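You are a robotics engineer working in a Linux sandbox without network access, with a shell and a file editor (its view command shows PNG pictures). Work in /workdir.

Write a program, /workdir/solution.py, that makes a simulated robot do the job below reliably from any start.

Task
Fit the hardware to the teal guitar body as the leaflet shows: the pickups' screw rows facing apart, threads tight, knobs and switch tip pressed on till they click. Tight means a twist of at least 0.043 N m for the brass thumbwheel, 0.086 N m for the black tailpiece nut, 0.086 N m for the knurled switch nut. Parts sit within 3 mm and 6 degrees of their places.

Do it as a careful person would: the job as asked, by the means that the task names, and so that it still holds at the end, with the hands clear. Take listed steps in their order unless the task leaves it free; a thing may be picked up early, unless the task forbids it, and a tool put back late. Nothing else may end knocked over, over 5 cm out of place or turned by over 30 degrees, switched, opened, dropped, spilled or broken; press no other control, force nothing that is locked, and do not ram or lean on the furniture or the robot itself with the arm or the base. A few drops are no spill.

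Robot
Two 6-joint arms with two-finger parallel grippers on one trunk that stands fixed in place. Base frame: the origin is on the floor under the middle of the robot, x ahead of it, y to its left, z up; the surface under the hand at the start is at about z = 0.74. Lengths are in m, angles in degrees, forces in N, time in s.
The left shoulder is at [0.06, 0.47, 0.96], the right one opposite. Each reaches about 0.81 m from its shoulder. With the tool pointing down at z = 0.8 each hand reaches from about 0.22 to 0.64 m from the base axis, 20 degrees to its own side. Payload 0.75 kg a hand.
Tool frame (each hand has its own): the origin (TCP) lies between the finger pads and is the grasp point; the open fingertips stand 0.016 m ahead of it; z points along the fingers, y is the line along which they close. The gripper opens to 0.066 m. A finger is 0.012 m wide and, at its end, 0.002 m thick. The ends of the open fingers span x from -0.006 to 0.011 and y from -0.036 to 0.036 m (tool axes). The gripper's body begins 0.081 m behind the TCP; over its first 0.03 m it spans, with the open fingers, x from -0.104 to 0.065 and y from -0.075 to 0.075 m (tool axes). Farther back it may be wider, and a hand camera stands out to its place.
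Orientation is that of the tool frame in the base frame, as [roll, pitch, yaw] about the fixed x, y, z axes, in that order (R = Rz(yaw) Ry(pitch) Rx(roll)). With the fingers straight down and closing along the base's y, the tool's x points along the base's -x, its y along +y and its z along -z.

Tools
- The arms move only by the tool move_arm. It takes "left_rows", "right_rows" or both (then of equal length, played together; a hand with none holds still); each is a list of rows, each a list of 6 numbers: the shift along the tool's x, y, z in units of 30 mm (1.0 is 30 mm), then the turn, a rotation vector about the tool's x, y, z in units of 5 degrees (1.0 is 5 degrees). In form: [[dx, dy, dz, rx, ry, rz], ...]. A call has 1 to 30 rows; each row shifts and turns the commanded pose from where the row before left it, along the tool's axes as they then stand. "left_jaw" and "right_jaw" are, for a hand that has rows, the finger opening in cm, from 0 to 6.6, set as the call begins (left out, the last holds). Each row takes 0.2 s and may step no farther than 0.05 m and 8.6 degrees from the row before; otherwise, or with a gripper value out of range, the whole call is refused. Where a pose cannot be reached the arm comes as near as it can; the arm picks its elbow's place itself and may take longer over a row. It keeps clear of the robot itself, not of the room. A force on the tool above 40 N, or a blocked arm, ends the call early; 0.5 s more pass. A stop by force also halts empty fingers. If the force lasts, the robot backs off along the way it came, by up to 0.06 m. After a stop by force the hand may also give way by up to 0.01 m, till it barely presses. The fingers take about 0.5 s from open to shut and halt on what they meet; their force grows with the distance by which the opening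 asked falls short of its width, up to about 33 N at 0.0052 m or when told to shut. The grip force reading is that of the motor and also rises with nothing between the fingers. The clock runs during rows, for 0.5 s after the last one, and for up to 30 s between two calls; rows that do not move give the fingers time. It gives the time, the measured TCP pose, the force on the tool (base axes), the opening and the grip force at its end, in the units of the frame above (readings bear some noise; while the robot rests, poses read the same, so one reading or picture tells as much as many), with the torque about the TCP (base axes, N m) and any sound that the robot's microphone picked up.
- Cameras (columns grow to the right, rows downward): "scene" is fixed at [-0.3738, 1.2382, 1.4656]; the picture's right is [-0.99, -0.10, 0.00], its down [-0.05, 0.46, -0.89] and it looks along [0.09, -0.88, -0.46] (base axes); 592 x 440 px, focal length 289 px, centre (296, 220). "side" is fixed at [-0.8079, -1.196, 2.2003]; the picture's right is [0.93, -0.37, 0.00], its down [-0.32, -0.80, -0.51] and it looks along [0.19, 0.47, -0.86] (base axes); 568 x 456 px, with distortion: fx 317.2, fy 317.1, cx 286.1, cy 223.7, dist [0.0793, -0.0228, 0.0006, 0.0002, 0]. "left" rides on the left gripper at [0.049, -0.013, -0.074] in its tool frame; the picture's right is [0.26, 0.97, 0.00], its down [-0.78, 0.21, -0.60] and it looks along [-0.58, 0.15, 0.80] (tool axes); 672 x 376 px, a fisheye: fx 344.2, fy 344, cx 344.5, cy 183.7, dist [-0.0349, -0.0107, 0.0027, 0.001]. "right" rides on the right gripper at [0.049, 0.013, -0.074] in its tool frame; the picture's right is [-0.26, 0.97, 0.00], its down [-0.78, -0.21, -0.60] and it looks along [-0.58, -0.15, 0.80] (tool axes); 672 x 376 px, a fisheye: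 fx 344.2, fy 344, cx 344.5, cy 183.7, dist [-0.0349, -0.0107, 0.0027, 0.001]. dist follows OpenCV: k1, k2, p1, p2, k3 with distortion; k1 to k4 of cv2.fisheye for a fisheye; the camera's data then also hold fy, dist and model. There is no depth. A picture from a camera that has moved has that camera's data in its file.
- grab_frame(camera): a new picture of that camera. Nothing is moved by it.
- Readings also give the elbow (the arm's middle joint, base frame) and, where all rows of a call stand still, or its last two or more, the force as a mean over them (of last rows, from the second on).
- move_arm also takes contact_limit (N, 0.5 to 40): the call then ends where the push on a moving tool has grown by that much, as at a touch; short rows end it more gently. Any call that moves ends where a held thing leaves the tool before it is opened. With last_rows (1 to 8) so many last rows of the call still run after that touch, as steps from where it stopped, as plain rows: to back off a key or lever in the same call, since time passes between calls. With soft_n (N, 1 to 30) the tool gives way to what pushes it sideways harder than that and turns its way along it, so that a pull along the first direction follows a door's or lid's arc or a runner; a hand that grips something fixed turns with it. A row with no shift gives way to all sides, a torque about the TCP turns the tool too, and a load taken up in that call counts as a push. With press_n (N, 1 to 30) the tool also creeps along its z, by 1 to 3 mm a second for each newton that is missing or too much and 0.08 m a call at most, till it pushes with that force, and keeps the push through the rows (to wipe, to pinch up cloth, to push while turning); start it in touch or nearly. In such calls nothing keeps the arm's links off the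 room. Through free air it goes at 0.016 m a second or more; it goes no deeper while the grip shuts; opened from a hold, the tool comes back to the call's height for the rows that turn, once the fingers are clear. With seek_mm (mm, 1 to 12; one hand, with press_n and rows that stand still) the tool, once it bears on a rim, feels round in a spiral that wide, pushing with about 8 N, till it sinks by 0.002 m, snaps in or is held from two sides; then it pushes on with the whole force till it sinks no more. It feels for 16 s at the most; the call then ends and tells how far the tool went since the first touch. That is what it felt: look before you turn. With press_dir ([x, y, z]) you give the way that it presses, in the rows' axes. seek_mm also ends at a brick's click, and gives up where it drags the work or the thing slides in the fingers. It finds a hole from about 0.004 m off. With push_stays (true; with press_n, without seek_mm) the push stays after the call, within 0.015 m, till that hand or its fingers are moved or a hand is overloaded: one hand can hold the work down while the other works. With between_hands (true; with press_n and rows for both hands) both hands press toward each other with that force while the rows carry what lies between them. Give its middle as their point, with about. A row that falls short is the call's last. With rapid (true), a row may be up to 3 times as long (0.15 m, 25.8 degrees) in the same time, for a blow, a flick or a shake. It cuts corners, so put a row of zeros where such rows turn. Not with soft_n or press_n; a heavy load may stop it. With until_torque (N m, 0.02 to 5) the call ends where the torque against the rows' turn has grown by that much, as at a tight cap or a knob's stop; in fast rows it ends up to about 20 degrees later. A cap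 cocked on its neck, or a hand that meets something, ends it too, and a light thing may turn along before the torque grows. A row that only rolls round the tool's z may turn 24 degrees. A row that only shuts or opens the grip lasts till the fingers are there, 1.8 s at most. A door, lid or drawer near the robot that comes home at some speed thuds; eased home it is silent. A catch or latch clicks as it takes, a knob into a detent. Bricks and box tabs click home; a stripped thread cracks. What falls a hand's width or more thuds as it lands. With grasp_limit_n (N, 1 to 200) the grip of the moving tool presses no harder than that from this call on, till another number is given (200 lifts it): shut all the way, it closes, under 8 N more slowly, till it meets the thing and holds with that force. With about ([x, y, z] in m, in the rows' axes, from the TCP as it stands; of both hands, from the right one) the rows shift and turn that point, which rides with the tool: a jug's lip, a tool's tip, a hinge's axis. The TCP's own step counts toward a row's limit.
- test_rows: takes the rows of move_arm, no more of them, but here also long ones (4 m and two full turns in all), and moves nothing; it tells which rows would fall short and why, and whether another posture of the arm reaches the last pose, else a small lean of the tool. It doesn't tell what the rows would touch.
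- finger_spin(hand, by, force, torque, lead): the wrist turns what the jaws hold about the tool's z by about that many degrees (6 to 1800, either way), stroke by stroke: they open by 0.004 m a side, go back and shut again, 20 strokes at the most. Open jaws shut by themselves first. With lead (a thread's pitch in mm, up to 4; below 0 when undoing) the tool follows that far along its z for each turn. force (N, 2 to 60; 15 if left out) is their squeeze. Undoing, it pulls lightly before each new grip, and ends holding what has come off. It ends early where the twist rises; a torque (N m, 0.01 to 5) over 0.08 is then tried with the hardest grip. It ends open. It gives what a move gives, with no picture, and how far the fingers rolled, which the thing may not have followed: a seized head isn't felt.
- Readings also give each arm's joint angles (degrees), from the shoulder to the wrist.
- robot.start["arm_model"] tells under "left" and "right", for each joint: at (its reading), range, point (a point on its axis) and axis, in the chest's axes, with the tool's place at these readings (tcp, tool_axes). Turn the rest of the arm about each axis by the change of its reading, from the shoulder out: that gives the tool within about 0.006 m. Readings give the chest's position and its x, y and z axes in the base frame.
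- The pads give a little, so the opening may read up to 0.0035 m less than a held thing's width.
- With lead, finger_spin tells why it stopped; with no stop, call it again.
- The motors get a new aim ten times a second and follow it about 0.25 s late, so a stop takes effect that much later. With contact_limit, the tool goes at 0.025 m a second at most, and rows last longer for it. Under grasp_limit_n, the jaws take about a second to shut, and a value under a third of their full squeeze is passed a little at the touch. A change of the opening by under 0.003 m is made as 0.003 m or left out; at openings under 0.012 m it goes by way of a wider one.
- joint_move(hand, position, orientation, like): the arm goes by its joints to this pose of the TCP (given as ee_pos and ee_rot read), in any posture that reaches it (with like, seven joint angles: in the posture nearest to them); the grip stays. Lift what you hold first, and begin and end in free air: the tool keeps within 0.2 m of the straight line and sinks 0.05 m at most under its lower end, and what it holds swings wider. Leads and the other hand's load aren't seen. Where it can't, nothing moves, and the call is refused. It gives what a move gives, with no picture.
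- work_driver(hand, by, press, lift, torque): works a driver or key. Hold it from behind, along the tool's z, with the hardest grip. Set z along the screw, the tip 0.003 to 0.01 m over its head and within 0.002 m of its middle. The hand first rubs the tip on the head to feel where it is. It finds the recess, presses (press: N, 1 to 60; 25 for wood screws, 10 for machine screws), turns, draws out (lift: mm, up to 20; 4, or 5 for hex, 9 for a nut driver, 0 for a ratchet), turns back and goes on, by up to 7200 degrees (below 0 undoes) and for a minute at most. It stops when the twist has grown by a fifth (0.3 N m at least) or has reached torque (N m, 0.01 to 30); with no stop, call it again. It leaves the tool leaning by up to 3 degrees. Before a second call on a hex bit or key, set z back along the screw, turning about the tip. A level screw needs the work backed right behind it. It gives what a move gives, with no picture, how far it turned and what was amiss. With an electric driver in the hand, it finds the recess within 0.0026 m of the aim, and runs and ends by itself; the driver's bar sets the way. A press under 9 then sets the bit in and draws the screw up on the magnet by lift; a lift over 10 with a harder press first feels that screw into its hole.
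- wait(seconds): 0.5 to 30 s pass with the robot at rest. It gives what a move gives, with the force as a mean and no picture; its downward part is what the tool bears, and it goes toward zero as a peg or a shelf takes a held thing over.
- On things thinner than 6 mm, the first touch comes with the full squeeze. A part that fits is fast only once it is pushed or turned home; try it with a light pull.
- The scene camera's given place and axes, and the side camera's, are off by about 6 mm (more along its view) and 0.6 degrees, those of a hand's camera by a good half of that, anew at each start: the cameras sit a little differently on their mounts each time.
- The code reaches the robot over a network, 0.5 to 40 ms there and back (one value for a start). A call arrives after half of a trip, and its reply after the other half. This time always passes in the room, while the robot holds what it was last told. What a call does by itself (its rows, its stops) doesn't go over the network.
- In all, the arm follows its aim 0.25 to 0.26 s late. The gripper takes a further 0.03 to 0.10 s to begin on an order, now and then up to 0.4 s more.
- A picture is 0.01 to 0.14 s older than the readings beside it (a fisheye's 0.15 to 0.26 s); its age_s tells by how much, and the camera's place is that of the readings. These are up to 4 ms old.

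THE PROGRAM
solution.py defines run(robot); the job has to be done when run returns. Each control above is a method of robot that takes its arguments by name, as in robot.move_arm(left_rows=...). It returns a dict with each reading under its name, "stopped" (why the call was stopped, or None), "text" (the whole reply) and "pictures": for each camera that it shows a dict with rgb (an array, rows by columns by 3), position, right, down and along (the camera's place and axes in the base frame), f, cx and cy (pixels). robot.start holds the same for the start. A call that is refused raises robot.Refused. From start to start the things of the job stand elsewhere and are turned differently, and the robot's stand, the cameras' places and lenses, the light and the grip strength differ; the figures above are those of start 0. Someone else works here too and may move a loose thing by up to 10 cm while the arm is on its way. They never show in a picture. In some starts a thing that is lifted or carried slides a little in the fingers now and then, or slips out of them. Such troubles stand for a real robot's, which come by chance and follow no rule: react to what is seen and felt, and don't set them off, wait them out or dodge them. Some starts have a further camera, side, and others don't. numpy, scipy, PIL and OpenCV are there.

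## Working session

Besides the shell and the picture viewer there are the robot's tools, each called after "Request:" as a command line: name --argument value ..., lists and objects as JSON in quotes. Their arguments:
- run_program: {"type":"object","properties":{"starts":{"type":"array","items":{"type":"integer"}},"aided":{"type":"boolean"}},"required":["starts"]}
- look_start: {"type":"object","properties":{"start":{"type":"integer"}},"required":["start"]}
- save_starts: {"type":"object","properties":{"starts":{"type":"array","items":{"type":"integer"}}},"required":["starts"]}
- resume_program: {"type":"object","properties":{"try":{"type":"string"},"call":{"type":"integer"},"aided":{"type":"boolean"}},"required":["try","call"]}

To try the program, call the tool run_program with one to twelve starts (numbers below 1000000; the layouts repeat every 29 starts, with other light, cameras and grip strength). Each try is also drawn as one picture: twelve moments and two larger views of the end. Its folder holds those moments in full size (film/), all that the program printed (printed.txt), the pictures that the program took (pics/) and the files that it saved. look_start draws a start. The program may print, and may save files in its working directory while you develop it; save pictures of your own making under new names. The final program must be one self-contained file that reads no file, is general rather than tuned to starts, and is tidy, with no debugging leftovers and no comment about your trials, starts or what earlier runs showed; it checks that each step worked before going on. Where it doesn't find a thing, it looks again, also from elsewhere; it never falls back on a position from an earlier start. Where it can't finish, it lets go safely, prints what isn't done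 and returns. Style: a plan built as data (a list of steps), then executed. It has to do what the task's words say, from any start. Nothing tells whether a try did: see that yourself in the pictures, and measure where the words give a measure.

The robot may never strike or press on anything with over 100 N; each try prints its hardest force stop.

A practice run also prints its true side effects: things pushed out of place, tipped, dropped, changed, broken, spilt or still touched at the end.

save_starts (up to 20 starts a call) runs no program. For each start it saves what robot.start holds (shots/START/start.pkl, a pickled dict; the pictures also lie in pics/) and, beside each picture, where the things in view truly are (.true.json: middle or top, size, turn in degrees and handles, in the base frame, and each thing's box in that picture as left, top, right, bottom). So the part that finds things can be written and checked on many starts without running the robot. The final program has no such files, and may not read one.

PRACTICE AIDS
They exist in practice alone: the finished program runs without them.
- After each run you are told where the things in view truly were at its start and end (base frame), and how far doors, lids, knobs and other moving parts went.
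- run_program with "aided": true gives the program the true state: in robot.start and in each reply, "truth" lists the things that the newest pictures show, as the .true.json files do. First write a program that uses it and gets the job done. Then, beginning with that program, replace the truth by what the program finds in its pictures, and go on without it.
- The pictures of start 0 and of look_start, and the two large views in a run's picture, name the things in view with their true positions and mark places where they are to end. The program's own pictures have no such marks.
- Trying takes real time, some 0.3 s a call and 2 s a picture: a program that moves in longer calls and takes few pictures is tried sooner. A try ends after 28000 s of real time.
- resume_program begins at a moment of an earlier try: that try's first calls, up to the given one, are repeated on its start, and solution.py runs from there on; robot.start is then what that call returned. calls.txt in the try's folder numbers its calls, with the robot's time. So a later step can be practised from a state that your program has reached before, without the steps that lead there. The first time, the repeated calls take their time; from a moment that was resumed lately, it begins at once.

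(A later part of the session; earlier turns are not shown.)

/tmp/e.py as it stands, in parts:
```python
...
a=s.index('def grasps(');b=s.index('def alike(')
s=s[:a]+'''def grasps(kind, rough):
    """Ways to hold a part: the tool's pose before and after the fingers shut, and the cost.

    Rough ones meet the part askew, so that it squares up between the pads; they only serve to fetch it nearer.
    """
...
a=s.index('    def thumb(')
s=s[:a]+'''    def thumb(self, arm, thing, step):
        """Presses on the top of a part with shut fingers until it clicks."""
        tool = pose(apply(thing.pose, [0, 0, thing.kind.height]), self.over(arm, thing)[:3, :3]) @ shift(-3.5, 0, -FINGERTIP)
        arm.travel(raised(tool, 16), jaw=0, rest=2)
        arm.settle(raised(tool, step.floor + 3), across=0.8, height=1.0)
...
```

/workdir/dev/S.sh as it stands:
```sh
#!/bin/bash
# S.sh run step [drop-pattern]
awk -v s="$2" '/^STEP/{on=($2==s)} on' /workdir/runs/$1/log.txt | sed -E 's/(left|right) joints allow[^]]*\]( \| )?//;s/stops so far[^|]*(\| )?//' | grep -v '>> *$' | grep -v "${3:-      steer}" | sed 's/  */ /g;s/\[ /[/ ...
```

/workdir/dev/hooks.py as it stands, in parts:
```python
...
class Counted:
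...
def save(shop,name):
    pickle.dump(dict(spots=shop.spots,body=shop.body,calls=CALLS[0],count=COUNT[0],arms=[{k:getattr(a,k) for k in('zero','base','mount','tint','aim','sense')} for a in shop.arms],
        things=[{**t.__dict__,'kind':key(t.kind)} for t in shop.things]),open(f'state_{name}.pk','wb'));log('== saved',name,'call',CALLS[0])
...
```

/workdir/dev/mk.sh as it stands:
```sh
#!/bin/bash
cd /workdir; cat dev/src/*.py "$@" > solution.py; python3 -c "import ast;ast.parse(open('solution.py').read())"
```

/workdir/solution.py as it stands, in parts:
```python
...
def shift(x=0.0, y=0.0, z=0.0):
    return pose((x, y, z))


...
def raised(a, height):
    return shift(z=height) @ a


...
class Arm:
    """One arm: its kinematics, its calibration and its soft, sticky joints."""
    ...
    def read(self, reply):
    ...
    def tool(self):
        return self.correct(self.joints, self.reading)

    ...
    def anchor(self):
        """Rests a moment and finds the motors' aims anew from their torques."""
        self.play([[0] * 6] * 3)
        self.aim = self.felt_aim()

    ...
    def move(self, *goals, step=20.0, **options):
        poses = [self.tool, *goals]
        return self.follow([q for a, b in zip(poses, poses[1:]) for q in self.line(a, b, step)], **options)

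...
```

```bash
cd /workdir && for s in 87 90; do echo == $s; grep -E 'DROP|dropped|identify|found|BROUGHT|after|TROUBLE|FAILED|BUG|leg|Error' runs/027_start$s/log.txt | sed 's/  */ /g;s/\[ /[/g;s/ \]/]/g' | cut -c1-200; done
```

```text
== 87
DROP (12, 50, 'y')
FAILED (12, 50, 'y') Traceback (most recent call last):
TypeError: 'NoneType' object is not subscriptable
DROP (8, 50, 'y')
FAILED (8, 50, 'y') Traceback (most recent call last):
TypeError: 'NoneType' object is not subscriptable
DROP (10, 35, 'x')
 dropped output jack t185 #105 gap 44.4 ff 0 F [-13. -5. 4.] 
 identify output jack 1 0.36 [642.14 -304.16 740.] -143.50947729709583 [66, 67, 68, 69]
 found output jackL [642.14 -304.16 740.] [([0.644, -0.31, 0.752], 65)]
 leg right last cost 9.2 lean 14 t340 #169 gap 66.0 ff 0 F [9. 2. 3.] 
 leg left last cost 0.0 lean 0 t319 #185 gap 66.0 ff 0 F [10. -1. -1.] 
 BROUGHT [([0.379, 0.203, 0.8], 0)]
 after [([0.381, 0.203, 0.8], 0)]
DROP (6, 48, 'x')
 dropped bridge t422 #216 gap 26.9 ff 0 F [5. 0. -0.] 
 identify bridge 0 0.95 [546.1 360.78 740.] 90.49095081311933 [79, 80, 81, 82]
 found bridge [546.1 360.78 740.] [([0.549, 0.358, 0.747], 0)]
 leg left last cost 0.1 lean 0 t454 #230 gap 65.9 ff 0 F [23. -6. -2.] 
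 BROUGHT [([0.55, 0.359, 0.747], 0)]
 after [([0.551, 0.359, 0.747], 0)]
== 90
DROP (12, 50, 'x')
 dropped knob t158 #86 gap 32.6 ff 0 F [2. 4. -0.] 
 identify knob 0 0.65 [378.01 -379.52 740.] -3.623356424113484e-05 [39, 40, 41, 42]
 found knob [378.01 -379.52 740.] [([0.379, -0.379, 0.75], 0), ([0.378, -0.28, 0.75], 0)]
 leg right last cost 1.5 lean 12 t190 #100 gap 65.9 ff 0 F [-6. -1. 1.] 
 BROUGHT [([0.379, -0.38, 0.75], 0), ([0.378, -0.28, 0.75], 0), ([0.494, -0.439, 0.75], 0)]
 after [([0.38, -0.379, 0.75], 0), ([0.378, -0.28, 0.75], 0), ([0.494, -0.439, 0.75], 0)]
DROP (10, 45, 'y')
 dropped output jack t238 #127 gap 44.2 ff 0 F [4. 1. -0.] 
 identify output jack 3 0.77 [488.32 -329.94 740.] -0.0008222522781851997 [50, 51, 52, 53]
 found output jackLLL [488.32 -329.94 740.] [([0.489, -0.33, 0.753], 180)]
 leg right last cost 2.6 lean 21 t270 #141 gap 65.9 ff 0 F [-18. -6. 0.] 
 leg right relay cost 15.2 lean 14 t301 #156 gap 37.4 ff 0 F [15. 13. -5.] 
 leg right last cost 6.1 lean 35 t325 #169 gap 37.1 ff 0 F [12. 4. -9.] 
 leg right relay cost 14.8 lean 14 t348 #180 gap 37.4 ff 0 F [13. 12. -7.] 
 leg left last cost 5.5 lean 35 t139 #195 gap 65.9 ff 0 F [10. -2. -1.] 
 leg left last cost 0.0 lean 0 t405 #213 gap 36.8 ff 0 F [10. -6. -7.] 
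 BROUGHT [([0.469, 0.183, 0.8], 0)]
 after [([0.471, 0.181, 0.8], 0)]
DROP (7, 50, 'x')
 dropped tailpiece t451 #241 gap 30.4 ff 0 F [2. -2. -1.] 
 identify tailpiece 0 0.89 [540. 375.73 740.] 60.82974837058292 [71, 72, 73, 74]
 found tailpiece [540. 375.73 740.] [([0.541, 0.377, 0.747], 0)]
 leg left last cost 0.1 lean 0 t482 #255 gap 65.9 ff 0 F [9. -2. -5.] 
 BROUGHT [([0.541, 0.377, 0.747], 0)]
 after [([0.541, 0.376, 0.747], 0)]
DROP (0, 50, 'x')
 dropped pickup t534 #283 gap 52.2 ff 0 F [-6. 5. 6.] 
 identify pickup 0 0.82 [320.87 430.65 740.] 89.12118417693034 [80, 81, 82, 83]
 found pickup [320.87 430.65 740.] [([0.386, 0.292, 0.752], 0), ([0.32, 0.431, 0.752], 0)]
 leg left last cost 0.9 lean 6 t567 #297 gap 65.9 ff 0 F [10. -1. -4.] 
 leg left last cost 0.9 lean 6 t576 #299 gap 65.9 ff 0 F [2. 0. 7.] 
 leg left last cost 0.9 lean 6 t578 #301 gap 65.9 ff 0 F [1. 1. 7.] 
 BROUGHT [([0.386, 0.292, 0.752], 0), ([0.32, 0.431, 0.752], 0)]
 after [([0.386, 0.292, 0.752], 0), ([0.322, 0.432, 0.752], 0)]
```

```bash
cd /workdir && grep -E '^#(4[56][0-9]) ' runs/027_start88/trace.txt | sed -E 's/  */ /g;s/\[ /[/g;s/ \]/]/g;s/from.* q / q /;s/felt.*xyz/xyz/' | cut -c1-200 | tail -14; echo; grep -E '^#(25[5-9]|26[0-9]) ' runs/027_start113/trace.txt | sed -E 's/  */ /g;s/\[ /[/g;s/ \]/]/g;s/from.* q / q /;s/felt.*xyz/xyz/' | cut -c1-200
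```

```text
#455 r 2 None {}  q [41.22 44.54 63.85 4.11 72.72 0.21] xyz [453.39 -106.54 833.44] F [-1. 0. -0.]
#456 r 2 None {}  q [41.29 44.56 63.83 4.11 72.58 0.22] xyz [453.58 -106.01 833.37] F [8. 6. 2.]
#457 r 2 None {}  q [41.3 44.56 65.06 4.02 70.75 0.24] xyz [453.48 -106.02 827.21] F [9. 7. 8.]
#458 r 2 None {}  q [41.3 44.56 65.11 4.02 70.74 0.24] xyz [453.47 -106.01 827.11] F [-5. -4. 7.]
#459 r 2 None {}  q [41.3 44.57 65.1 4.02 70.75 0.24] xyz [453.57 -106. 827.11] F [-5. -5. 8.]
#460 r 2 None {}  q [41.3 44.57 65.05 4.02 70.75 0.24] xyz [453.59 -106.02 827.11] F [-6. -6. 7.]
#462 r 3 18.6 {}  q [41.29 44.68 65.08 4.07 70.61 0.22] xyz [453.69 -106.12 825.72] F [1. 0. 4.]
#463 r 4 None {}  q [41.22 43.36 63.54 4.09 73.27 0.23] xyz [455.02 -105.4 845.99] F [-2. -2. -7.]
#464 r 4 0 {}  q [41.22 43.17 62.76 3.98 74.76 -0.1] xyz [454.55 -106.38 851.59] F [-12. -11. -0.]
#465 r 3 None {}  q [41.39 43.46 64.43 4. 72.34 -0.12] xyz [453.29 -105.46 840.73] F [4. 2. 4.]
#466 r 2 None {}  q [41.32 43.95 63.65 3.99 73.14 -0.26] xyz [453.72 -105.72 839.99] F [-16. -13. 1.]
#467 r 2 None {}  q [41.32 44.56 63.14 3.99 73.14 -0.26] xyz [454.69 -104.8 836.78] F [-16. -13. 0.]
#468 r 3 None {}  q [41.28 45.88 63.4 4. 73.16 -0.4] xyz [452.05 -108.2 823.13] F [6. 4. 15.]
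#469 r 6 None {}  q [41.27 45.86 63.42 4.11 73.16 -0.38] xyz [451.83 -108.11 823.31] F [3. 3. -4.]

#255 r 2 None {}  q [43.79 45.95 65.06 3.07 49.8 0.24] xyz [495.59 -42.51 828.9] F [9. 9. 3.]
#256 r 2 None {}  q [43.72 45.89 65.18 3.19 49.6 0.12] xyz [495.69 -42.54 828.57] F [4. 5. 6.]
#257 r 2 None {}  q [43.72 45.9 65.18 3.19 49.54 0.12] xyz [495.7 -42.54 828.47] F [3. 4. 7.]
#258 r 2 None {}  q [43.72 45.9 65.18 3.19 49.54 0.12] xyz [495.7 -42.54 828.47] F [2. 3. 6.]
#260 r 3 18.6 {}  q [43.71 45.87 65.37 3.18 49.23 0.15] xyz [496.14 -42.59 828.4] F [4. 2. 4.]
#261 r 4 None {}  q [43.69 42.88 67.03 3.18 50.06 0.11] xyz [492.92 -46.15 848.8] F [14. 13. -4.]
#262 r 8 0 {}  q [43.76 61.59 27.45 3.7 86.56 -0.1] xyz [498.17 -38.31 853.51] F [-19. -18. -0.]
#263 r 4 None {}  q [43.61 61.47 29.92 3.66 84.07 -0.47] xyz [499.28 -39.02 842.31] F [4. 5. 4.]
#264 r 2 None {}  q [43.6 61.5 29.9 3.7 83.9 -0.5] xyz [499.68 -38.72 841.92] F [1. 2. 4.]
#265 r 2 None {}  q [43.6 61.37 31.37 3.67 82.82 -0.58] xyz [498.87 -39.73 835.41] F [5. 4. 3.]
#266 r 2 None {}  q [43.59 62.28 29.06 3.67 84.27 -0.59] xyz [499.99 -38.95 837.9] F [-21. -18. -0.]
#267 r 3 None {}  q [43.6 63.5 29.3 3.8 84.3 -0.6] xyz [497.55 -41.01 823.85] F [-0. -0. 16.]
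#268 r 6 None {}  q [43.5 63.8 28.8 3.9 84.5 -0.6] xyz [497.61 -40.53 823.76] F [15. 14. -1.]
#269 r 3 None {}  q [43.52 62.92 27.19 3.96 86.05 -0.57] xyz [499.18 -39.08 841.36] F [2. 2. -7.]
```

```bash
cd /workdir && for r in runs/02[3-7]_start*; do for n in $(grep -E "out of reach|fall short|fell short" $r/log.txt | sed -E 's/ *#([0-9]+) .*/\1/'); do echo -n "$r $(grep -E "#$n >>" $r/log.txt | grep -oE '\(row [0-9]+: [^;]*' | cut -c1-60) "; grep -E "^#$n " $r/trace.txt 2>/dev/null | sed -E 's/  */ /g;s/\[ /[/g;s/ \]/]/g;s/from.* to / to /;s/felt.*xyz/xyz/' | cut -c1-200; echo; done; done | grep -v '^$' | head -60
```

```text
runs/024_start29 (row 29: joint 2 at its end (1 is at the shoulder) 
runs/024_start29 (row 6: joint 2 at its end (1 is at the shoulder) 
runs/024_start29 (row 2: joint 2 at its end (1 is at the shoulder) 
runs/024_start29 (row 2: joint 2 at its end (1 is at the shoulder) 
runs/024_start29 (row 2: joint 2 at its end (1 is at the shoulder) 
runs/024_start29 (row 16: joint 2 at its end (1 is at the shoulder) 
runs/024_start29 (row 1: joint 2 at its end (1 is at the shoulder) 
runs/024_start29 (row 2: joint 2 at its end (1 is at the shoulder) 
runs/024_start29 (row 1: joint 2 at its end (1 is at the shoulder) 
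runs/024_start29 (row 1: joint 2 at its end (1 is at the shoulder) 
runs/024_start29 (row 20: joint 2 at its end (1 is at the shoulder) 
runs/024_start29 (row 1: joint 2 at its end (1 is at the shoulder) 
runs/024_start29 (row 1: joint 2 at its end (1 is at the shoulder) 
runs/024_start29 (row 19: joint 2 at its end (1 is at the shoulder) 
runs/024_start29 (row 1: joint 2 at its end (1 is at the shoulder) 
runs/024_start29 (row 1: joint 2 at its end (1 is at the shoulder) 
runs/024_start29 (row 2: joint 2 at its end (1 is at the shoulder) 
runs/024_start29 (row 1: joint 2 at its end (1 is at the shoulder) 
runs/024_start29 (row 1: joint 2 at its end (1 is at the shoulder) 
runs/024_start29 (row 1: joint 2 at its end (1 is at the shoulder) 
runs/024_start29 (row 2: joint 2 at its end (1 is at the shoulder) 
runs/024_start29 (row 2: joint 2 at its end (1 is at the shoulder) 
runs/024_start29 (row 2: joint 2 at its end (1 is at the shoulder) 
runs/024_start29 (row 2: joint 2 at its end (1 is at the shoulder) 
runs/024_start29 (row 1: joint 2 at its end (1 is at the shoulder) 
runs/024_start29 (row 2: joint 2 at its end (1 is at the shoulder) 
runs/024_start29 (row 2: joint 2 at its end (1 is at the shoulder) 
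runs/024_start32 (row 3: joint 2 at its end (1 is at the shoulder) 
runs/024_start36 (row 10: joint 6 at its end (1 is at the shoulder) 
runs/024_start55 (row 2: joint 2 at its end (1 is at the shoulder) 
runs/025_start58 (row 3: the arm would meet the robot's body #431 r 7 None {}  to [69.47 21.7 122.44 -75.19 43.29 -48.12] q [66.15 27.88 119.91 -78.18 41.57 -46.12] xyz [338.74 -135.34 803.9] F [11. 10. -12.]
runs/025_start62 (row 26: the arm would meet the robot's body #84 r 29 None {}  to [76.18 26.14 122.33 -51.58 63.18 56.59] q [76.18 20.73 123.29 -49.04 66.66 51.78] xyz [268.5 -214.87 846.87] F [1. 3. 5.]
runs/027_start113 (row 8: the arm would meet the robot's body #237 r 40 None {}  to [74.45 31.38 110.17 -90.69 31.37 -54.39] q [74.79 26.7 110. -80.11 32.18 -66.18] xyz [283.95 -5. 848.93] F [0. -1. 4.]
runs/027_start113 (row 1: the arm would meet the robot's body #239 r 8 None {}  to [73.77 32.33 108.72 -85.81 29.16 -60.02] q [74.82 26.82 110.01 -80.24 32.21 -66.12] xyz [283.53 -5.01 849.92] F [0. -2. 5.]
runs/027_start113 (row 2: the arm would meet the robot's body #240 r 16 None {}  to [75.2 33.82 110.48 -93.04 32.01 -50.73] q [74.82 26.86 110.03 -80.35 32.17 -66.1] xyz [283.4 -5.02 849.8] F [1. -0. 4.]
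runs/027_start113 (row 23: the arm would meet the robot's body #311 r 35 None {}  to [72.32 30.15 112.86 -92.88 31.7 -51.54] q [72.7 25.19 112.83 -82.49 32.29 -63.] xyz [298.03 -24.91 849.25] F [1. 2. 4.]
runs/027_start113 (row 1: the arm would meet the robot's body #313 r 8 None {}  to [71.78 31.05 111.29 -87.94 29.74 -56.76] q [72.7 25.2 112.93 -82.79 32.32 -62.97] xyz [297.99 -25.11 850.25] F [1. 2. 4.]
runs/027_start113 (row 2: the arm would meet the robot's body #314 r 16 None {}  to [73.14 32.57 113.19 -95.43 32.48 -47.61] q [72.68 25.19 113.01 -82.78 32.24 -63.02] xyz [297.88 -25.32 849.93] F [1. 1. 4.]
runs/027_start88 (row 27: the arm would meet the robot's body #436 r 30 None {}  to [69.54 27.87 118.24 -94.98 31.93 -47.6] q [69.92 22.7 117.99 -85.99 31.89 -57.82] xyz [306.69 -58.28 847.32] F [2. 2. 7.]
runs/027_start88 (row 2: the arm would meet the robot's body #438 r 7 None {}  to [68.86 28.66 115.93 -91.34 29.87 -51.59] q [69.89 22.88 117.81 -86.91 31.27 -57.7] xyz [306.25 -55.37 845.79] F [-5. -13. 13.]
runs/027_start88 (row 3: the arm would meet the robot's body #439 r 15 None {}  to [69.4 30.03 118.45 -101.35 31.89 -41.23] q [69.88 22.9 117.72 -86.91 31.2 -57.68] xyz [306.45 -55.07 845.8] F [-6. -12. 11.]
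runs/027_start88 (row 9: the arm would meet the robot's body #497 r 42 None {}  to [69.37 27.66 118.34 -94.96 31.83 -47.77] q [69.8 22.73 117.92 -86.1 31.8 -57.95] xyz [307.73 -58.57 846.18] F [0. 1. 6.]
runs/027_start88 (row 1: the arm would meet the robot's body #499 r 7 None {}  to [68.83 28.65 116.07 -92.23 29.96 -51.11] q [69.8 22.81 117.89 -85.98 31.81 -57.97] xyz [307.63 -58.57 845.46] F [-1. -8. 8.]
runs/027_start88 (row 1: the arm would meet the robot's body #500 r 14 None {}  to [69.67 29.93 116.63 -96.82 31.99 -45.37] q [69.8 22.8 117.91 -85.93 31.77 -58.05] xyz [307.53 -58.57 845.45] F [-2. -9. 8.]
runs/027_start94 (row 5: the arm would meet the robot's body #224 r 38 None {}  to [70.56 32. 108.91 -76.87 42.51 -52.7] q [71.1 27.68 109.52 -71.51 44.31 -59.56] xyz [333.09 -69.81 843.71] F [1. 0. 5.]
runs/027_start94 (row 1: the arm would meet the robot's body #226 r 7 None {}  to [69.74 33.01 108.26 -75.79 41.16 -54.03] q [71.13 27.84 109.58 -71.88 44.31 -59.15] xyz [332.96 -69.71 843.89] F [1. 2. 5.]
runs/027_start94 (row 1: the arm would meet the robot's body #227 r 14 None {}  to [70.26 34.15 109.74 -79.79 42.06 -49.33] q [71.13 27.9 109.59 -71.88 44.32 -59.17] xyz [332.85 -69.8 843.68] F [1. 2. 5.]grep: runs/026_start7/log.txt: No such file or directory
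```

```bash
cd /workdir && sed -n '455,470p' runs/027_start88/calls.txt | cut -c1-200; ls runs/027_start88 | grep -v pkl | grep -v fit; ls dev; grep -l "snap" runs/0[01]*/printed.txt runs/0[01]*/log.txt 2>/dev/null | head -20
```

```text
455 782.1 s move_arm
456 783.1 s move_arm
457 784.0 s move_arm
458 785.0 s move_arm
459 785.9 s move_arm
460 786.9 s move_arm
461 788.0 s move_arm
462 789.3 s move_arm
463 790.7 s move_arm
464 792.0 s move_arm
465 793.2 s move_arm
466 794.1 s move_arm
467 795.1 s move_arm
468 796.2 s move_arm
469 798.0 s move_arm
470 799.1 s move_arm
calls.txt
film
film.png
log.txt
pics
printed.txt
solution.py
state_17.pk
state_18.pk
state_19.pk
state_stock.pk
trace.txt
L.sh
S.sh
V.pkl
V2.pkl
arm1.py
b1.py
cal1.py
cal2.py
cam.py
d1.py
d2.py
d3.py
d4.py
d5.py
e1.py
e2.py
explore_base.py
fing.py
gba.py
gba2.py
geo.py
go.sh
groups.pk
hooks.py
idj.py
idj2.py
idj3.py
kin.py
kin0.py
lay.py
leafposes.txt
leafrect.py
lib.py
m.json
mk.sh
mont.py
p1.py
p2.py
p3.py
p4.py
par.sh
plan_leaf.py
q1.py
q2.py
src
src_020
src_023
src_024
src_025
st.py
sub.py
t1.py
t10.py
t2.py
t3.py
t4.py
t5.py
t6.py
t7.py
t8.py
t9.py
u1.py
u2.py
u3.py
u4.py
u5.py
u6.py
v.py
w.py
w1.py
w2.py
w3.py
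w4.py
w5.py
w6.py
w7.py
w8.py
x1.py
x2.py
x3.py
x4.py
x5.py
x6.py
x7.py
y1.py
y2.py
y3.py
runs/009_start0/printed.txt
```

```bash
cd /workdir && for r in runs/02[3-7]_start*; do [ -f $r/log.txt ] && grep -E '^STEP|press |snap|did not click|    down' $r/log.txt | sed 's/  */ /g;s/\[ /[/g;s/ \]/]/g' | awk -v r=$r '/^STEP/{s=$2;next} {print r,s,$0}' ; done | awk '$2==19 || ($2>=12 && $2<=15)' | grep -v ' down ' | grep -v heard | cut -c6-120 | awk '{print}' | head -120
```

```text
023_start2 12  press 9 [-137.84 -111.86 25.99] t225 #134 gap 18.2 ff 26 F [5. -7. 18.] 
023_start2 12  press 12 [-139.66 -113.07 19.4] t226 #135 gap 18.2 ff 26 F [2. -3. 17.] 
023_start2 12  press 14 [-139.75 -113.07 18.9] t228 #136 gap 17.9 ff 26 F [-0. -1. 26.] 
023_start2 12  press 16 [-139.74 -113.26 18.61] t229 #137 gap 17.9 ff 26 F [-6. 7. 25.] 
023_start2 12  press 18 [-139.74 -113.26 18.61] t230 #138 gap 17.9 ff 26 F [3. -3. 31.] 
023_start2 12  press 9 [-136.7 -110.17 40.72] t241 #147 gap 0.0 ff 20 F [-0. 0. 20.] 
023_start2 13  press 9 [-102.08 -108.38 35.01] t356 #235 gap 17.9 ff 26 F [-2. -6. 13.] 
023_start2 13  press 12 [-101.11 -109. 32.79] t357 #236 gap 17.9 ff 26 F [4. 11. 17.] 
023_start3 19  press 9 [149.61 95.54 41.7] t563 #333 gap 10.2 ff 34 F [7. 4. 15.] 
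023_start3 19  press 12 [149.9 94.95 36.6] t564 #334 gap 10.2 ff 33 F [10. 7. 19.] 
024_start29 12  press 9 [-137.7 -111.9 40.19] t1434 #803 gap 0.0 ff 26 F [1. -2. 24.] 
024_start29 13  press 9 [-99.44 -106.54 40.16] t1498 #849 gap 0.0 ff 26 F [7. -7. 25.] 
024_start29 14  press 9 [-67.81 -102.31 42.59] t1574 #899 gap 0.0 ff 26 F [-1. -3. 21.] 
024_start29 15  press 9 [-30.04 -96.99 41.54] t1621 #935 gap 0.0 ff 26 F [-4. -5. 19.] 
024_start32 12  press 9 [-141.97 -114.04 31.02] t2012 #1399 gap 0.0 ff 22 F [-2. 1. 11.] 
024_start32 12  press 12 [-141.95 -113.83 30.82] t2013 #1400 gap 0.0 ff 22 F [3. -5. 33.] 
024_start32 12 TROUBLE the knob did not click t2016 #1402 gap 0.0 ff 22 F [2. -1. -8.] 
024_start32 12  press 9 [-138.12 -112.18 38.31] t2106 #1466 gap 0.0 ff 21 F [6. -7. 25.] 
024_start32 13  press 9 [-99.61 -106.93 39.71] t2177 #1518 gap 0.0 ff 22 F [2. -2. 20.] 
024_start32 14  press 9 [-67.81 -100.65 42.01] t2219 #1549 gap 0.0 ff 19 F [-2. -3. 24.] 
024_start32 15  press 9 [-23.75 -95.86 39.74] t2282 #1593 gap 0.0 ff 22 F [5. -9. 26.] 
024_start32 19  press 9 [150.07 94.72 37.36] t2702 #1847 gap 0.0 ff 20 F [-16. -11. 16.] 
024_start32 19  press 12 [150.16 94.92 37.26] t2703 #1848 gap 0.0 ff 21 F [8. 5. 29.] 
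024_start32 19  press 14 [150.17 94.82 37.26] t2704 #1849 gap 0.0 ff 21 F [-22. -16. 24.] 
024_start32 19  press 16 [151.57 95.9 37.37] t2706 #1851 gap 0.0 ff 0 F [0. -1. 0.] 
024_start32 19  press 18 [152.14 99.72 37.39] t2709 #1853 gap 0.0 ff 0 F [-24. -17. -0.] 
024_start32 19  press 20 [153.51 98.73 30.12] t2712 #1855 gap 0.0 ff 0 F [-11. -8. -0.] 
024_start32 19 TROUBLE the switch tip did not click t2715 #1857 gap 0.0 ff 0 F [-3. -3. -6.] 
024_start32 19  press 9 [149.53 96.24 45.74] t2842 #1926 gap 0.0 ff 21 F [9. 5. 26.] 
024_start32 19  press 12 [149.13 96.25 46.52] t2844 #1928 gap 0.2 ff 1 F [18. 13. 5.] 
024_start32 19  press 14 [149.45 96.53 46.04] t2845 #1929 gap 0.0 ff 0 F [-0. -0. 29.] 
024_start32 19  press 16 [148.94 96.23 46.44] t2848 #1931 gap 0.0 ff 0 F [12. 9. 3.] 
024_start32 19  press 18 [147.52 99.56 53.71] t2850 #1933 gap 0.0 ff 0 F [-18. -12. -1.] 
024_start32 19  press 20 [148.67 98.2 46.54] t2853 #1935 gap 0.0 ff 0 F [15. 10. 5.] 
024_start32 19 TROUBLE the switch tip did not click t2856 #1937 gap 0.0 ff 0 F [26. 19. -2.] 
024_start32 19  press 9 [148.24 96.96 45.68] t2872 #1950 gap 0.0 ff 22 F [-13. -10. 17.] 
024_start32 19  press 12 [148.44 96.96 45.49] t2874 #1951 gap 0.0 ff 22 F [-19. -14. 22.] 
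024_start32 19  press 14 [148.45 97.05 45.39] t2875 #1952 gap 0.0 ff 21 F [-18. -13. 25.] 
024_start32 19  press 16 [147.14 96.57 46.48] t2877 #1954 gap 0.1 ff 0 F [7. 5. 2.] 
024_start32 19  press 18 [145.62 99.31 53.06] t2880 #1956 gap 0.0 ff 0 F [-24. -18. -1.] 
024_start32 19  press 20 [146.57 97.55 46.19] t2882 #1958 gap 0.0 ff 0 F [19. 15. 6.] 
024_start32 19 TROUBLE the switch tip did not click t2885 #1960 gap 0.0 ff 0 F [-5. -3. -7.] 
024_start32 19  press 9 [148.96 96.6 45.5] t2898 #1969 gap 0.0 ff 22 F [-6. -4. 20.] 
024_start32 19  press 12 [148.95 96.5 45.5] t2899 #1970 gap 0.0 ff 21 F [-14. -10. 23.] 
024_start32 19  press 14 [148.95 96.61 45.5] t2900 #1971 gap 0.0 ff 22 F [5. 5. 28.] 
024_start32 19  press 16 [147.56 96.01 48.99] t2902 #1973 gap 0.0 ff 0 F [-21. -14. -2.] 
024_start32 19  press 18 [147.93 95.33 46.09] t2905 #1975 gap 0.0 ff 0 F [2. 2. 3.] 
024_start32 19  press 20 [146.34 98.48 53.08] t2908 #1977 gap 0.0 ff 0 F [-25. -18. -1.] 
024_start32 19 TROUBLE the switch tip did not click t2910 #1979 gap 0.0 ff 0 F [0. -1. -6.] 
024_start32 19  press 9 [149.46 95.25 45.75] t2923 #1988 gap 0.0 ff 19 F [-10. -8. 20.] 
024_start32 19  press 12 [149.47 95.35 45.46] t2924 #1989 gap 0.0 ff 20 F [-20. -14. 22.] 
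024_start32 19  press 14 [148.78 94.95 46.36] t2926 #1991 gap 0.2 ff 0 F [14. 11. 4.] 
024_start32 19  press 16 [147.53 97.12 51.73] t2929 #1993 gap 0.0 ff 0 F [-18. -12. 0.] 
024_start32 19  press 18 [146.59 98.68 53.15] t2932 #1995 gap 0.0 ff 0 F [-14. -10. 1.] 
024_start32 19  press 20 [147.76 97.8 48.48] t2934 #1997 gap 0.0 ff 0 F [-21. -16. -1.] 
024_start32 19 TROUBLE the switch tip did not click t2937 #1999 gap 0.0 ff 0 F [-2. -2. -7.] 
024_start32 19  press 9 [148.37 97.07 45.6] t2951 #2010 gap 0.0 ff 20 F [18. 14. 24.] 
024_start32 19  press 12 [148.56 97.07 45.49] t2952 #2011 gap 0.0 ff 21 F [-10. -9. 24.] 
024_start32 19  press 14 [148.46 97.17 45.5] t2954 #2012 gap 0.0 ff 20 F [-23. -17. 22.] 
024_start32 19  press 16 [148.47 97.15 45.41] t2955 #2013 gap 0.0 ff 20 F [-21. -16. 24.] 
024_start32 19  press 18 [148.48 97.24 45.41] t2956 #2014 gap 0.0 ff 20 F [-23. -16. 24.] 
024_start32 19  press 20 [146.38 96.07 46.41] t2958 #2016 gap 0.0 ff 0 F [2. 2. 1.] 
024_start32 19 TROUBLE the switch tip did not click t2961 #2018 gap 0.0 ff 0 F [-20. -14. -2.] 
024_start32 19  press 9 [149.17 97.08 45.27] t2977 #2030 gap 0.0 ff 22 F [-12. -8. 17.] 
024_start32 19  press 12 [149.08 97.47 45.08] t2978 #2031 gap 0.0 ff 22 F [4. 4. 26.] 
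024_start32 19  press 14 [148.99 97.56 44.98] t2979 #2032 gap 0.0 ff 22 F [-22. -16. 24.] 
024_start32 19  press 16 [149. 97.54 44.99] t2980 #2033 gap 0.0 ff 22 F [-21. -15. 24.] 
024_start32 19  press 18 [147.6 96.76 45.98] t2982 #2035 gap 0.1 ff 0 F [16. 14. 4.] 
024_start32 19  press 20 [147.68 96.58 45.77] t2985 #2037 gap 0.1 ff 0 F [14. 9. 4.] 
024_start32 19 TROUBLE the switch tip did not click t2988 #2039 gap 0.0 ff 0 F [-9. -6. -6.] 
024_start34 13  press 9 [-99.96 -107.22 41.71] t1857 #1095 gap 0.0 ff 26 F [-3. 3. 22.] 
024_start34 14  press 9 [-62.34 -102.05 40.57] t1923 #1142 gap 0.0 ff 26 F [4. -4. 23.] 
024_start34 15  press 9 [-31.01 -97.15 42.24] t1964 #1173 gap 0.0 ff 26 F [-4. -8. 20.] 
024_start34 19  press 9 [147.82 97.53 46.48] t2309 #1350 gap 0.0 ff 26 F [19. 13. 24.] 
024_start43 12  press 9 [-137.02 -110.51 40.46] t1673 #971 gap 0.0 ff 21 F [-2. 2. 18.] 
024_start43 13  press 9 [-99.26 -105.84 40.32] t1751 #1023 gap 0.0 ff 21 F [3. -1. 18.] 
024_start43 14  press 9 [-61.1 -100.02 40.27] t1821 #1076 gap 0.0 ff 20 F [5. -5. 23.] 
024_start43 15  press 9 [-30.22 -95.84 41.37] t1868 #1113 gap 0.0 ff 20 F [-8. -18. 16.] 
024_start43 19  press 9 [147.36 96.58 46.5] t2382 #1388 gap 0.0 ff 19 F [4. 3. 18.] 
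024_start47 12  press 9 [-136.57 -112.45 40.15] t2177 #1494 gap 0.0 ff 26 F [3. -2. 22.] 
024_start47 13  press 9 [-99.36 -107.28 40.34] t2240 #1540 gap 0.0 ff 26 F [0. 1. 20.] 
024_start47 14  press 9 [-67.31 -102.94 42.78] t2299 #1581 gap 0.0 ff 24 F [9. 14. 23.] 
024_start55 12  press 9 [-23.01 -94.94 40.42] t2138 #1510 gap 0.0 ff 26 F [6. -8. 29.] 
024_start55 13  press 9 [-61.76 -99.83 39.68] t2211 #1562 gap 0.0 ff 26 F [4. -3. 20.] 
024_start55 14  press 9 [-98.81 -105.04 40.22] t2277 #1611 gap 0.0 ff 26 F [4. -2. 18.] 
024_start55 15  press 9 [-137.37 -110.94 40.21] t2339 #1655 gap 0.0 ff 23 F [3. -1. 30.] 
025_start58 19  press 9 [147.99 97.1 47.01] t882 #460 gap 0.0 ff 24 F [-1. -2. 18.] 
025_start61 19  press 9 [148.04 97.11 45.87] t890 #461 gap 0.0 ff 24 F [21. 14. 21.] 
025_start65 19  press 9 [151.57 91.37 37.98] t1359 #806 gap 0.0 ff 24 F [7. 6. 18.] 
025_start65 19  press 12 [151.73 91.45 37.89] t1360 #807 gap 0.0 ff 23 F [6. 4. 28.] 
025_start65 19  press 14 [151.73 91.45 37.89] t1362 #808 gap 0.0 ff 23 F [6. 5. 27.] 
025_start65 19  press 16 [152.84 89.95 37.66] t1363 #809 gap 0.0 ff 23 F [-17. -12. 24.] 
025_start65 19  press 18 [153.44 88.87 36.85] t1364 #810 gap 0.0 ff 24 F [8. 5. 30.] 
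025_start65 19  press 20 [155.73 84.11 25.04] t1366 #812 gap 0.0 ff 0 F [11. 8. -2.] 
025_start65 19 TROUBLE the switch tip did not click t1369 #814 gap 0.0 ff 0 F [14. 10. -6.] 
025_start65 19  press 9 [151.24 93.58 49.19] t1506 #887 gap 0.0 ff 25 F [17. 12. 25.] 
025_start69 19  press 9 [152.18 90.28 36.96] t1364 #780 gap 0.0 ff 24 F [19. 13. 19.] 
025_start69 19  press 12 [152.87 89.56 36.02] t1365 #781 gap 0.0 ff 24 F [-3. -2. 25.] 
025_start69 19  press 14 [153.41 88.77 35.52] t1366 #782 gap 0.0 ff 24 F [2. 2. 26.] 
025_start69 19  press 16 [155.66 85.94 25.73] t1368 #784 gap 0.0 ff 0 F [10. 8. -1.] 
025_start69 19  press 18 [156.79 84.51 24.08] t1371 #786 gap 0.5 ff 1 F [10. 7. 6.] 
025_start69 19  press 20 [156.86 84.25 22.61] t1372 #787 gap 0.2 ff 0 F [2. 2. 34.] 
025_start69 19 TROUBLE the switch tip did not click t1375 #789 gap 0.0 ff 0 F [-5. -3. -6.] 
025_start69 19  press 9 [153.14 91.63 37.15] t1515 #863 gap 0.0 ff 25 F [2. 2. 16.] 
025_start69 19  press 12 [154.44 92.18 37.67] t1518 #865 gap 0.0 ff 0 F [14. 9. 4.] 
025_start69 19  press 14 [154.39 92.55 43.75] t1520 #867 gap 0.0 ff 0 F [-24. -17. -0.] 
025_start69 19  press 16 [155.79 90.88 36.85] t1523 #869 gap 0.0 ff 0 F [16. 12. 5.] 
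025_start69 19  press 18 [156.14 90.79 36.96] t1525 #871 gap 0.0 ff 0 F [-2. -1. 2.] 
025_start69 19  press 20 [158.32 90.1 30.99] t1528 #873 gap 0.0 ff 0 F [-25. -18. 0.] 
025_start69 19 TROUBLE the switch tip did not click t1531 #875 gap 0.0 ff 0 F [-1. -2. -7.] 
025_start69 19  press 9 [151.26 92.18 38.4] t1652 #941 gap 0.0 ff 24 F [12. 8. 16.] 
025_start69 19  press 12 [151.24 92.15 37.89] t1654 #942 gap 0.0 ff 24 F [14. 10. 28.] 
025_start69 19  press 14 [152.74 90.19 32.67] t1656 #944 gap 3.5 ff 20 F [-2. -2. 0.] 
025_start69 19  press 16 [153.33 89.25 29.83] t1659 #946 gap 3.7 ff 20 F [-2. -2. 3.] 
025_start69 19  press 18 [153.29 89.23 30.02] t1661 #948 gap 3.7 ff 20 F [-31. -22. 0.] 
025_start69 19  press 20 [153.3 89.4 29.82] t1664 #950 gap 3.7 ff 21 F [-8. -6. 3.] 
025_start69 19 TROUBLE the switch tip did not click t1667 #952 gap 3.7 ff 20 F [-15. -11. -16.] 
025_start69 19  press 9 [151.81 92.02 50.89] t1807 #1023 gap 0.0 ff 23 F [-16. -11. 24.] 
025_start69 19  press 12 [152.98 91.59 50.74] t1808 #1024 gap 0.0 ff 23 F [-20. -14. 20.] 
025_start69 19  press 14 [152.3 92.63 57.47] t1811 #1026 gap 0.0 ff 0 F [-23. -18. -0.] 
```

```bash
cd /workdir && cp solution.py /tmp/solution_dev027.py && cat > /tmp/ex.py <<'E'
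def run(robot):
    import PIL.Image
    r=Counted(robot);a=Arm(r,'right');n=[0]
    def snap(tag):
        g=r.grab_frame(camera='right');n[0]+=1
        PIL.Image.fromarray(g['pictures']['right']['rgb']).save(f'e{n[0]}_{tag}.png')
        print(tag,a.tool[:3,3],a.gap,[(t['name'],t['centre'],t['foot_top_z'],t['tilt']) for t in g.get('truth') or [] if 'switch' in t['name']])
    snap('held')
    print(r.move_arm(right_rows=[[0]*6]*3,right_jaw=1.86)['text'][:50]);a.read(LAST[0]);r.wait(seconds=.5);snap('open')
    a.anchor();a.move(raised(a.tool,20),step=5);r.wait(seconds=.5);snap('up')
    a.move(a.tool@shift(x=15,z=-20),step=5);r.wait(seconds=.5);snap('back')
E
dev/mk.sh dev/hooks.py /tmp/ex.py; grep -B2 -A12 "press 9" runs/023_start3/log.txt | cut -c1-200 | head -40
```

```text
      steer [0.27 0.1  3.52]
    down [ 0.2   0.44  4.61  0.4  -0.27  0.42] t561 #331 gap 10.2 ff 33 F [-4. -4.  7.] 
    press 9 [149.61  95.54  41.7 ] t563 #333 gap 10.2 ff 34 F [ 7.  4. 15.] 
        #334 >> heard: snap
    press 12 [149.9   94.95  36.6 ] t564 #334 gap 10.2 ff 33 F [10.  7. 19.] 
    body [ 0.75 -1.1  -0.06 -0.03  0.03  0.05] 101 104
    released p111 switch tip [ 0.1 -0.3 -0.9 -0.4 -0.1  0. ] 31/31
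  truth [([147.0, 94.0, 23.0], [14, 32], -121.0, 0)]
== saved 19 call 339
END fails [18] t573
```

Request:
resume_program --try "027_start88" --call 461 --aided true

```text
start 88: the program ran to its end; ended at 798 s after 11 calls; force stops 0; side effects: none; picture: runs/028_start88/film.png
truly, at the start (base frame, m): teal guitar body middle [0.447, 0.077, 0.776], turned -90.0 degrees; covered pickup middle [0.328, 0.371, 0.752], turned -146.0 degrees; cream pickup ring middle [0.427, 0.423, 0.744], turned -71.0 degrees; covered pickup middle [0.312, 0.46, 0.752], turned -67.0 degrees; cream pickup ring middle [0.71, 0.438, 0.744], turned -98.0 degrees; six-saddle bridge middle [0.689, 0.376, 0.747], turned 83.0 degrees; chrome tailpiece middle [0.557, 0.378, 0.747], turned -173.0 degrees; cream control panel middle [0.288, -0.253, 0.756], turned 80.0 degrees; output jack middle [0.551, -0.411, 0.753], turned 26.0 degrees; round switch plate middle [0.447, -0.276, 0.741], turned -104.0 degrees; black pickguard middle [0.573, -0.227, 0.749], turned -90.0 degrees; brass thumbwheel middle [0.499, -0.226, 0.744], turned -1.0 degrees; black tailpiece nut middle [0.462, -0.17, 0.747], turned 110.0 degrees; brass thumbwheel middle [0.358, -0.378, 0.744], turned 130.0 degrees; black tailpiece nut middle [0.352, -0.229, 0.747], turned 99.0 degrees; chrome dome knob middle [0.373, -0.299, 0.75], turned 68.0 degrees
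truly, at the end (base frame, m): teal guitar body middle [0.403, 0.063, 0.776], turned -107.0 degrees; covered pickup middle [0.328, 0.371, 0.752], turned -146.0 degrees; cream pickup ring middle [0.427, 0.423, 0.744], turned -71.0 degrees; covered pickup middle [0.312, 0.46, 0.752], turned -67.0 degrees; cream pickup ring middle [0.71, 0.438, 0.744], turned -98.0 degrees; six-saddle bridge middle [0.689, 0.376, 0.747], turned 83.0 degrees; chrome tailpiece middle [0.557, 0.378, 0.747], turned -173.0 degrees; cream control panel middle [0.288, -0.253, 0.756], turned 80.0 degrees; output jack middle [0.551, -0.411, 0.753], turned 26.0 degrees; round switch plate middle [0.452, -0.105, 0.788], turned -26.0 degrees; black pickguard middle [0.573, -0.227, 0.749], turned -90.0 degrees; brass thumbwheel middle [0.499, -0.226, 0.744], turned -1.0 degrees; black tailpiece nut middle [0.462, -0.172, 0.747], turned 115.0 degrees; brass thumbwheel middle [0.358, -0.378, 0.744], turned 130.0 degrees; black tailpiece nut middle [0.352, -0.229, 0.747], turned 99.0 degrees; chrome dome knob middle [0.373, -0.299, 0.75], turned 68.0 degrees
held [ 452.9 -107.6  831.9] 10.5 [('round switch plate', [0.452, -0.105, 0.788], [0.787, 0.789], 0)]
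t: 789.6
left_ee_pos: [0.3004, 0.44, 0.9306]
left_
open [ 452.7 -107.3  830.7] 18.599999999999998 [('round switch plate', [0.452, -0.105, 0.788], [0.787, 0.789], 0)]
up [ 453.6 -108.1  851.4] 18.599999999999998 [('round switch plate', [0.452, -0.105, 0.788], [0.787, 0.789], 0)]
back [ 441.7 -117.5  872.9] 18.599999999999998 [('round switch plate', [0.452, -0.105, 0.788], [0.787, 0.789], 0)]
```

```bash
cd /workdir && ls runs/028_start88 && python3 -c "
import cv2,numpy as np,glob
f=sorted(glob.glob('runs/028_start88/e*_*.png'));im=[cv2.resize(cv2.imread(x)[60:376,150:570],None,fx=1.8,fy=1.8) for x in f]
cv2.imwrite('pics/a.png',np.vstack([np.hstack(im[:2]),np.hstack(im[2:])]))"
```

```text
calls.txt
e1_held.png
e2_open.png
e3_up.png
e4_back.png
film
film.png
log.txt
pics
printed.txt
solution.py
trace.txt
```

View /workdir/pics/a.png

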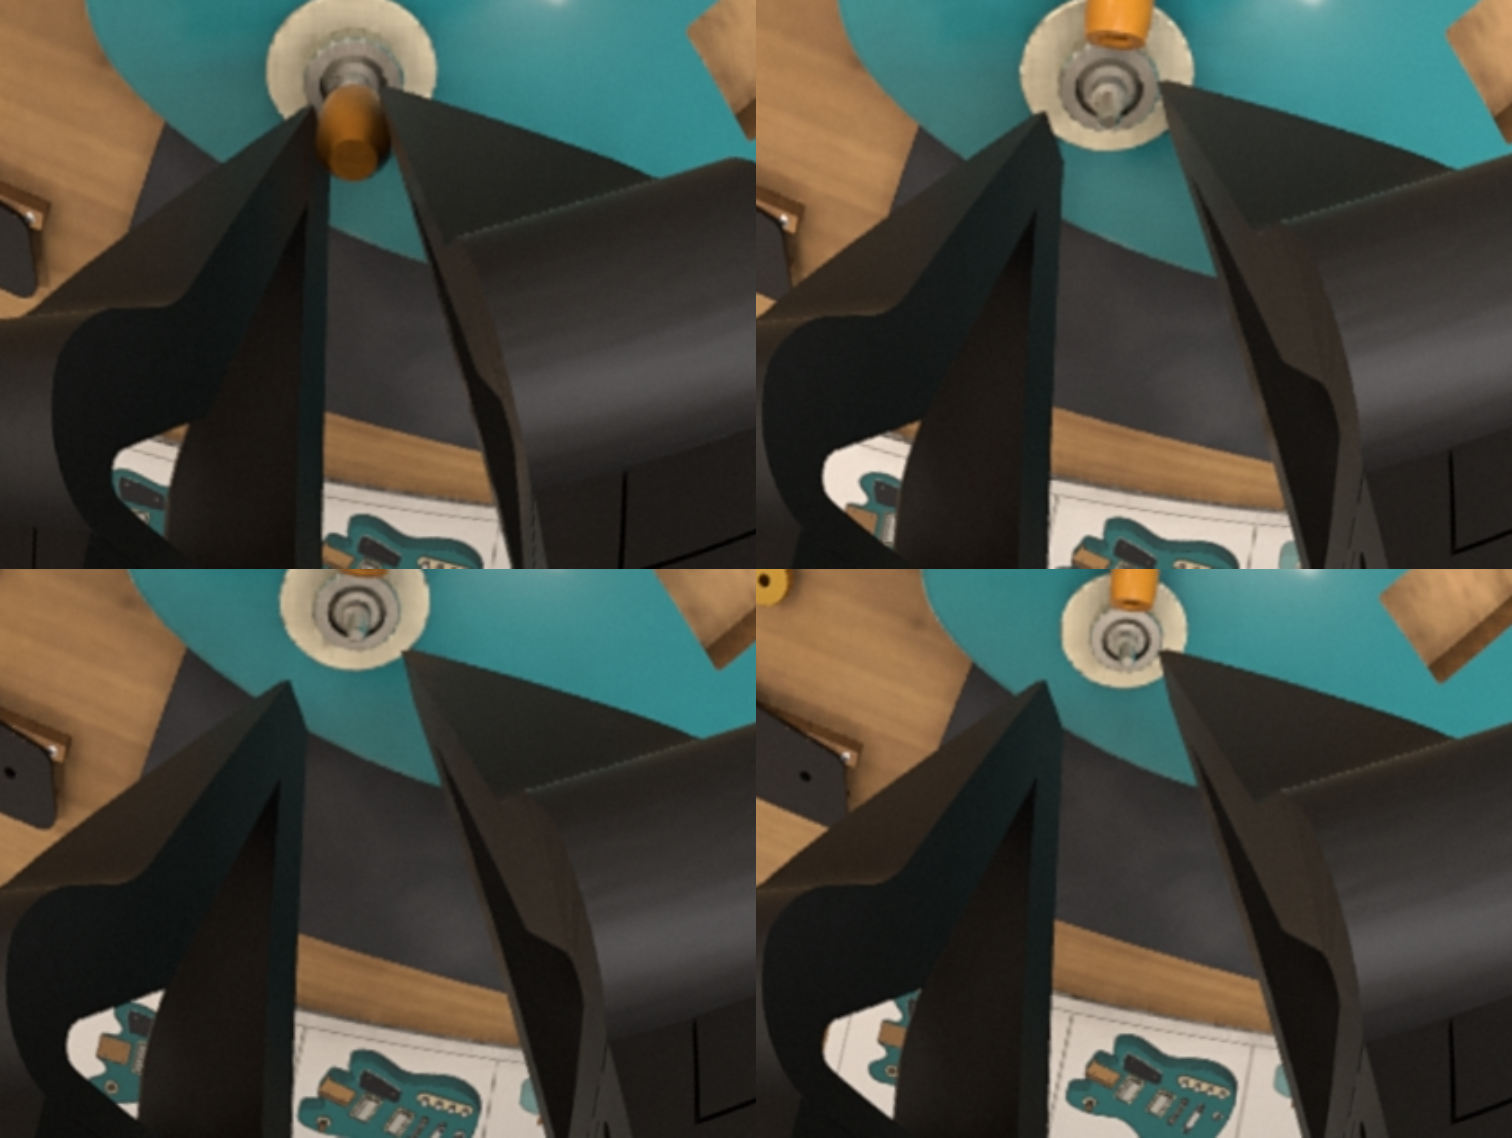

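```bash
cd /workdir && dev/S.sh 024_start32 19 | grep -E 'heard|over|  in |down|press 9|TROUBLE|reloc|truth|seek' | head -30; grep -c heard runs/024_start32/log.txt; grep -B3 heard runs/024_start32/log.txt | sed 's/  */ /g' | cut -c1-150; cat dev/sub.py
```

```text
 over [0.1 -0.03 9.33 -0.6 0.2 -0.07] t2647 #1819 gap 10.4 ff 28 F [-18. -13. -1.] 
 seek [0.57 3.3 6.04 0.91 -0.18 -0.35] t2666 #1823 gap 10.3 ff 27 F [-15. -13. 7.] 
 down [-0.67 2.9 17.44 -0.29 -0. -0.42] t2667 #1824 gap 10.3 ff 29 F [-19. -14. -0.] 
 over [0.12 -0.01 9.62 0.11 0.04 0.15] t2673 #1830 gap 10.3 ff 28 F [-1. -0. 4.] 
 seek [14.22 -6.77 -1.29 -0.49 -0.06 -0.27] t2687 #1835 gap 10.2 ff 28 F [3. 2. 1.] 
 down [5.71 -0.28 0.28 -0.68 -0.77 -0.74] t2690 #1837 gap 10.2 ff 28 F [15. 5. 4.] 
 press 9 [150.07 94.72 37.36] t2702 #1847 gap 0.0 ff 20 F [-16. -11. 16.] 
TROUBLE the switch tip did not click t2715 #1857 gap 0.0 ff 0 F [-3. -3. -6.] 
 relocated p464 switch tip [-0. -0. 0. 0. 0. -0.] 0/73
 over [-0.12 0.38 9.16 0.24 0.13 0.11] t2816 #1911 gap 10.1 ff 28 F [10. 8. 3.] 
 #1914 >> the right tool went since the first touch: [-0.0017, -0.0001, -0.0068] | heard: snap | stopped in row 2 (right hand): it sank and bears again, or is held from t
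 seek [-0.93 1.17 0.09 2.14 0.17 0.23] t2828 #1915 gap 10.3 ff 28 F [-8. -6. -2.] 
 down [-0.93 1.17 0.09 2.14 0.17 0.23] t2828 #1915 gap 10.3 ff 28 F [-8. -6. -2.] 
 press 9 [149.53 96.24 45.74] t2842 #1926 gap 0.0 ff 21 F [9. 5. 26.] 
TROUBLE the switch tip did not click t2856 #1937 gap 0.0 ff 0 F [26. 19. -2.] 
 relocated p475 switch tip [-0.3 -0.5 -0.9 0.3 -0.6 0.] 57/73
 press 9 [148.24 96.96 45.68] t2872 #1950 gap 0.0 ff 22 F [-13. -10. 17.] 
TROUBLE the switch tip did not click t2885 #1960 gap 0.0 ff 0 F [-5. -3. -7.] 
 relocated p477 switch tip [-0.4 -0.2 -1.2 2.1 0. 0.] 70/85
 press 9 [148.96 96.6 45.5] t2898 #1969 gap 0.0 ff 22 F [-6. -4. 20.] 
TROUBLE the switch tip did not click t2910 #1979 gap 0.0 ff 0 F [0. -1. -6.] 
 relocated p479 switch tip [-0.5 -0.3 -1. 0.9 -0.6 -0.] 56/72
 press 9 [149.46 95.25 45.75] t2923 #1988 gap 0.0 ff 19 F [-10. -8. 20.] 
TROUBLE the switch tip did not click t2937 #1999 gap 0.0 ff 0 F [-2. -2. -7.] 
 relocated p481 switch tip [-0.3 1.3 -3.2 -1.2 0.1 -0.] 58/72
 press 9 [148.37 97.07 45.6] t2951 #2010 gap 0.0 ff 20 F [18. 14. 24.] 
TROUBLE the switch tip did not click t2961 #2018 gap 0.0 ff 0 F [-20. -14. -2.] 
 relocated p483 switch tip [-0.2 1.2 -3.7 -0. -0.6 -0.] 62/65
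 press 9 [149.17 97.08 45.27] t2977 #2030 gap 0.0 ff 22 F [-12. -8. 17.] 
TROUBLE the switch tip did not click t2988 #2039 gap 0.0 ff 0 F [-9. -6. -6.] 
5
 steer [-0.26 0.26 0.03]
 steer [0.12 0.73 1.11]
 steer [-0.77 1.23 0.01]
 #1466 >> heard: snap
--
 down [-0.09 -0.33 2.83 -0.45 -0.02 0.25] t2167 #1511 gap 17.9 ff 28 F [-3. 4. 4.] 
 steer [0.09 0.16 0.52]
 steer [-0.67 0.47 0.52]
 #1518 >> heard: snap
--
 steer [0.99 1.3 4.02]
 steer [0.22 1.55 5.33]
 steer [-0.26 0.79 1.64]
 #1549 >> heard: snap
--
 steer [ 0.96 -1.35 -0.26]
 steer [ 0.02 -0.38 0.25]
 steer [-0.2 0.06 0.14]
 #1593 >> heard: snap
--
 over [-0.12 0.38 9.16 0.24 0.13 0.11] t2816 #1911 gap 10.1 ff 28 F [10. 8. 3.] 
 steer [1.81 0.54 3.71]
 in [0.61 2.23 6.69 1.05 0.05 0.1 ] t2817 #1912 gap 10.1 ff 28 F [12. 9. 12.] 
 #1914 >> the right tool went since the first touch: [-0.0017, -0.0001, -0.0068] | heard: snap | stopped in row 2 (right hand): it sank and bears agai
def sub(f,a,b,n=1):
    f=f if '/' in f else '/workdir/dev/src/'+[x for x in __import__('os').listdir('/workdir/dev/src') if x.startswith(f+'_')][0]
    s=open(f).read();assert (s.count(a)==1 if n==1 else s.count(a)>=1),(f,s.count(a),a);open(f,'w').write(s.replace(a,b))
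```

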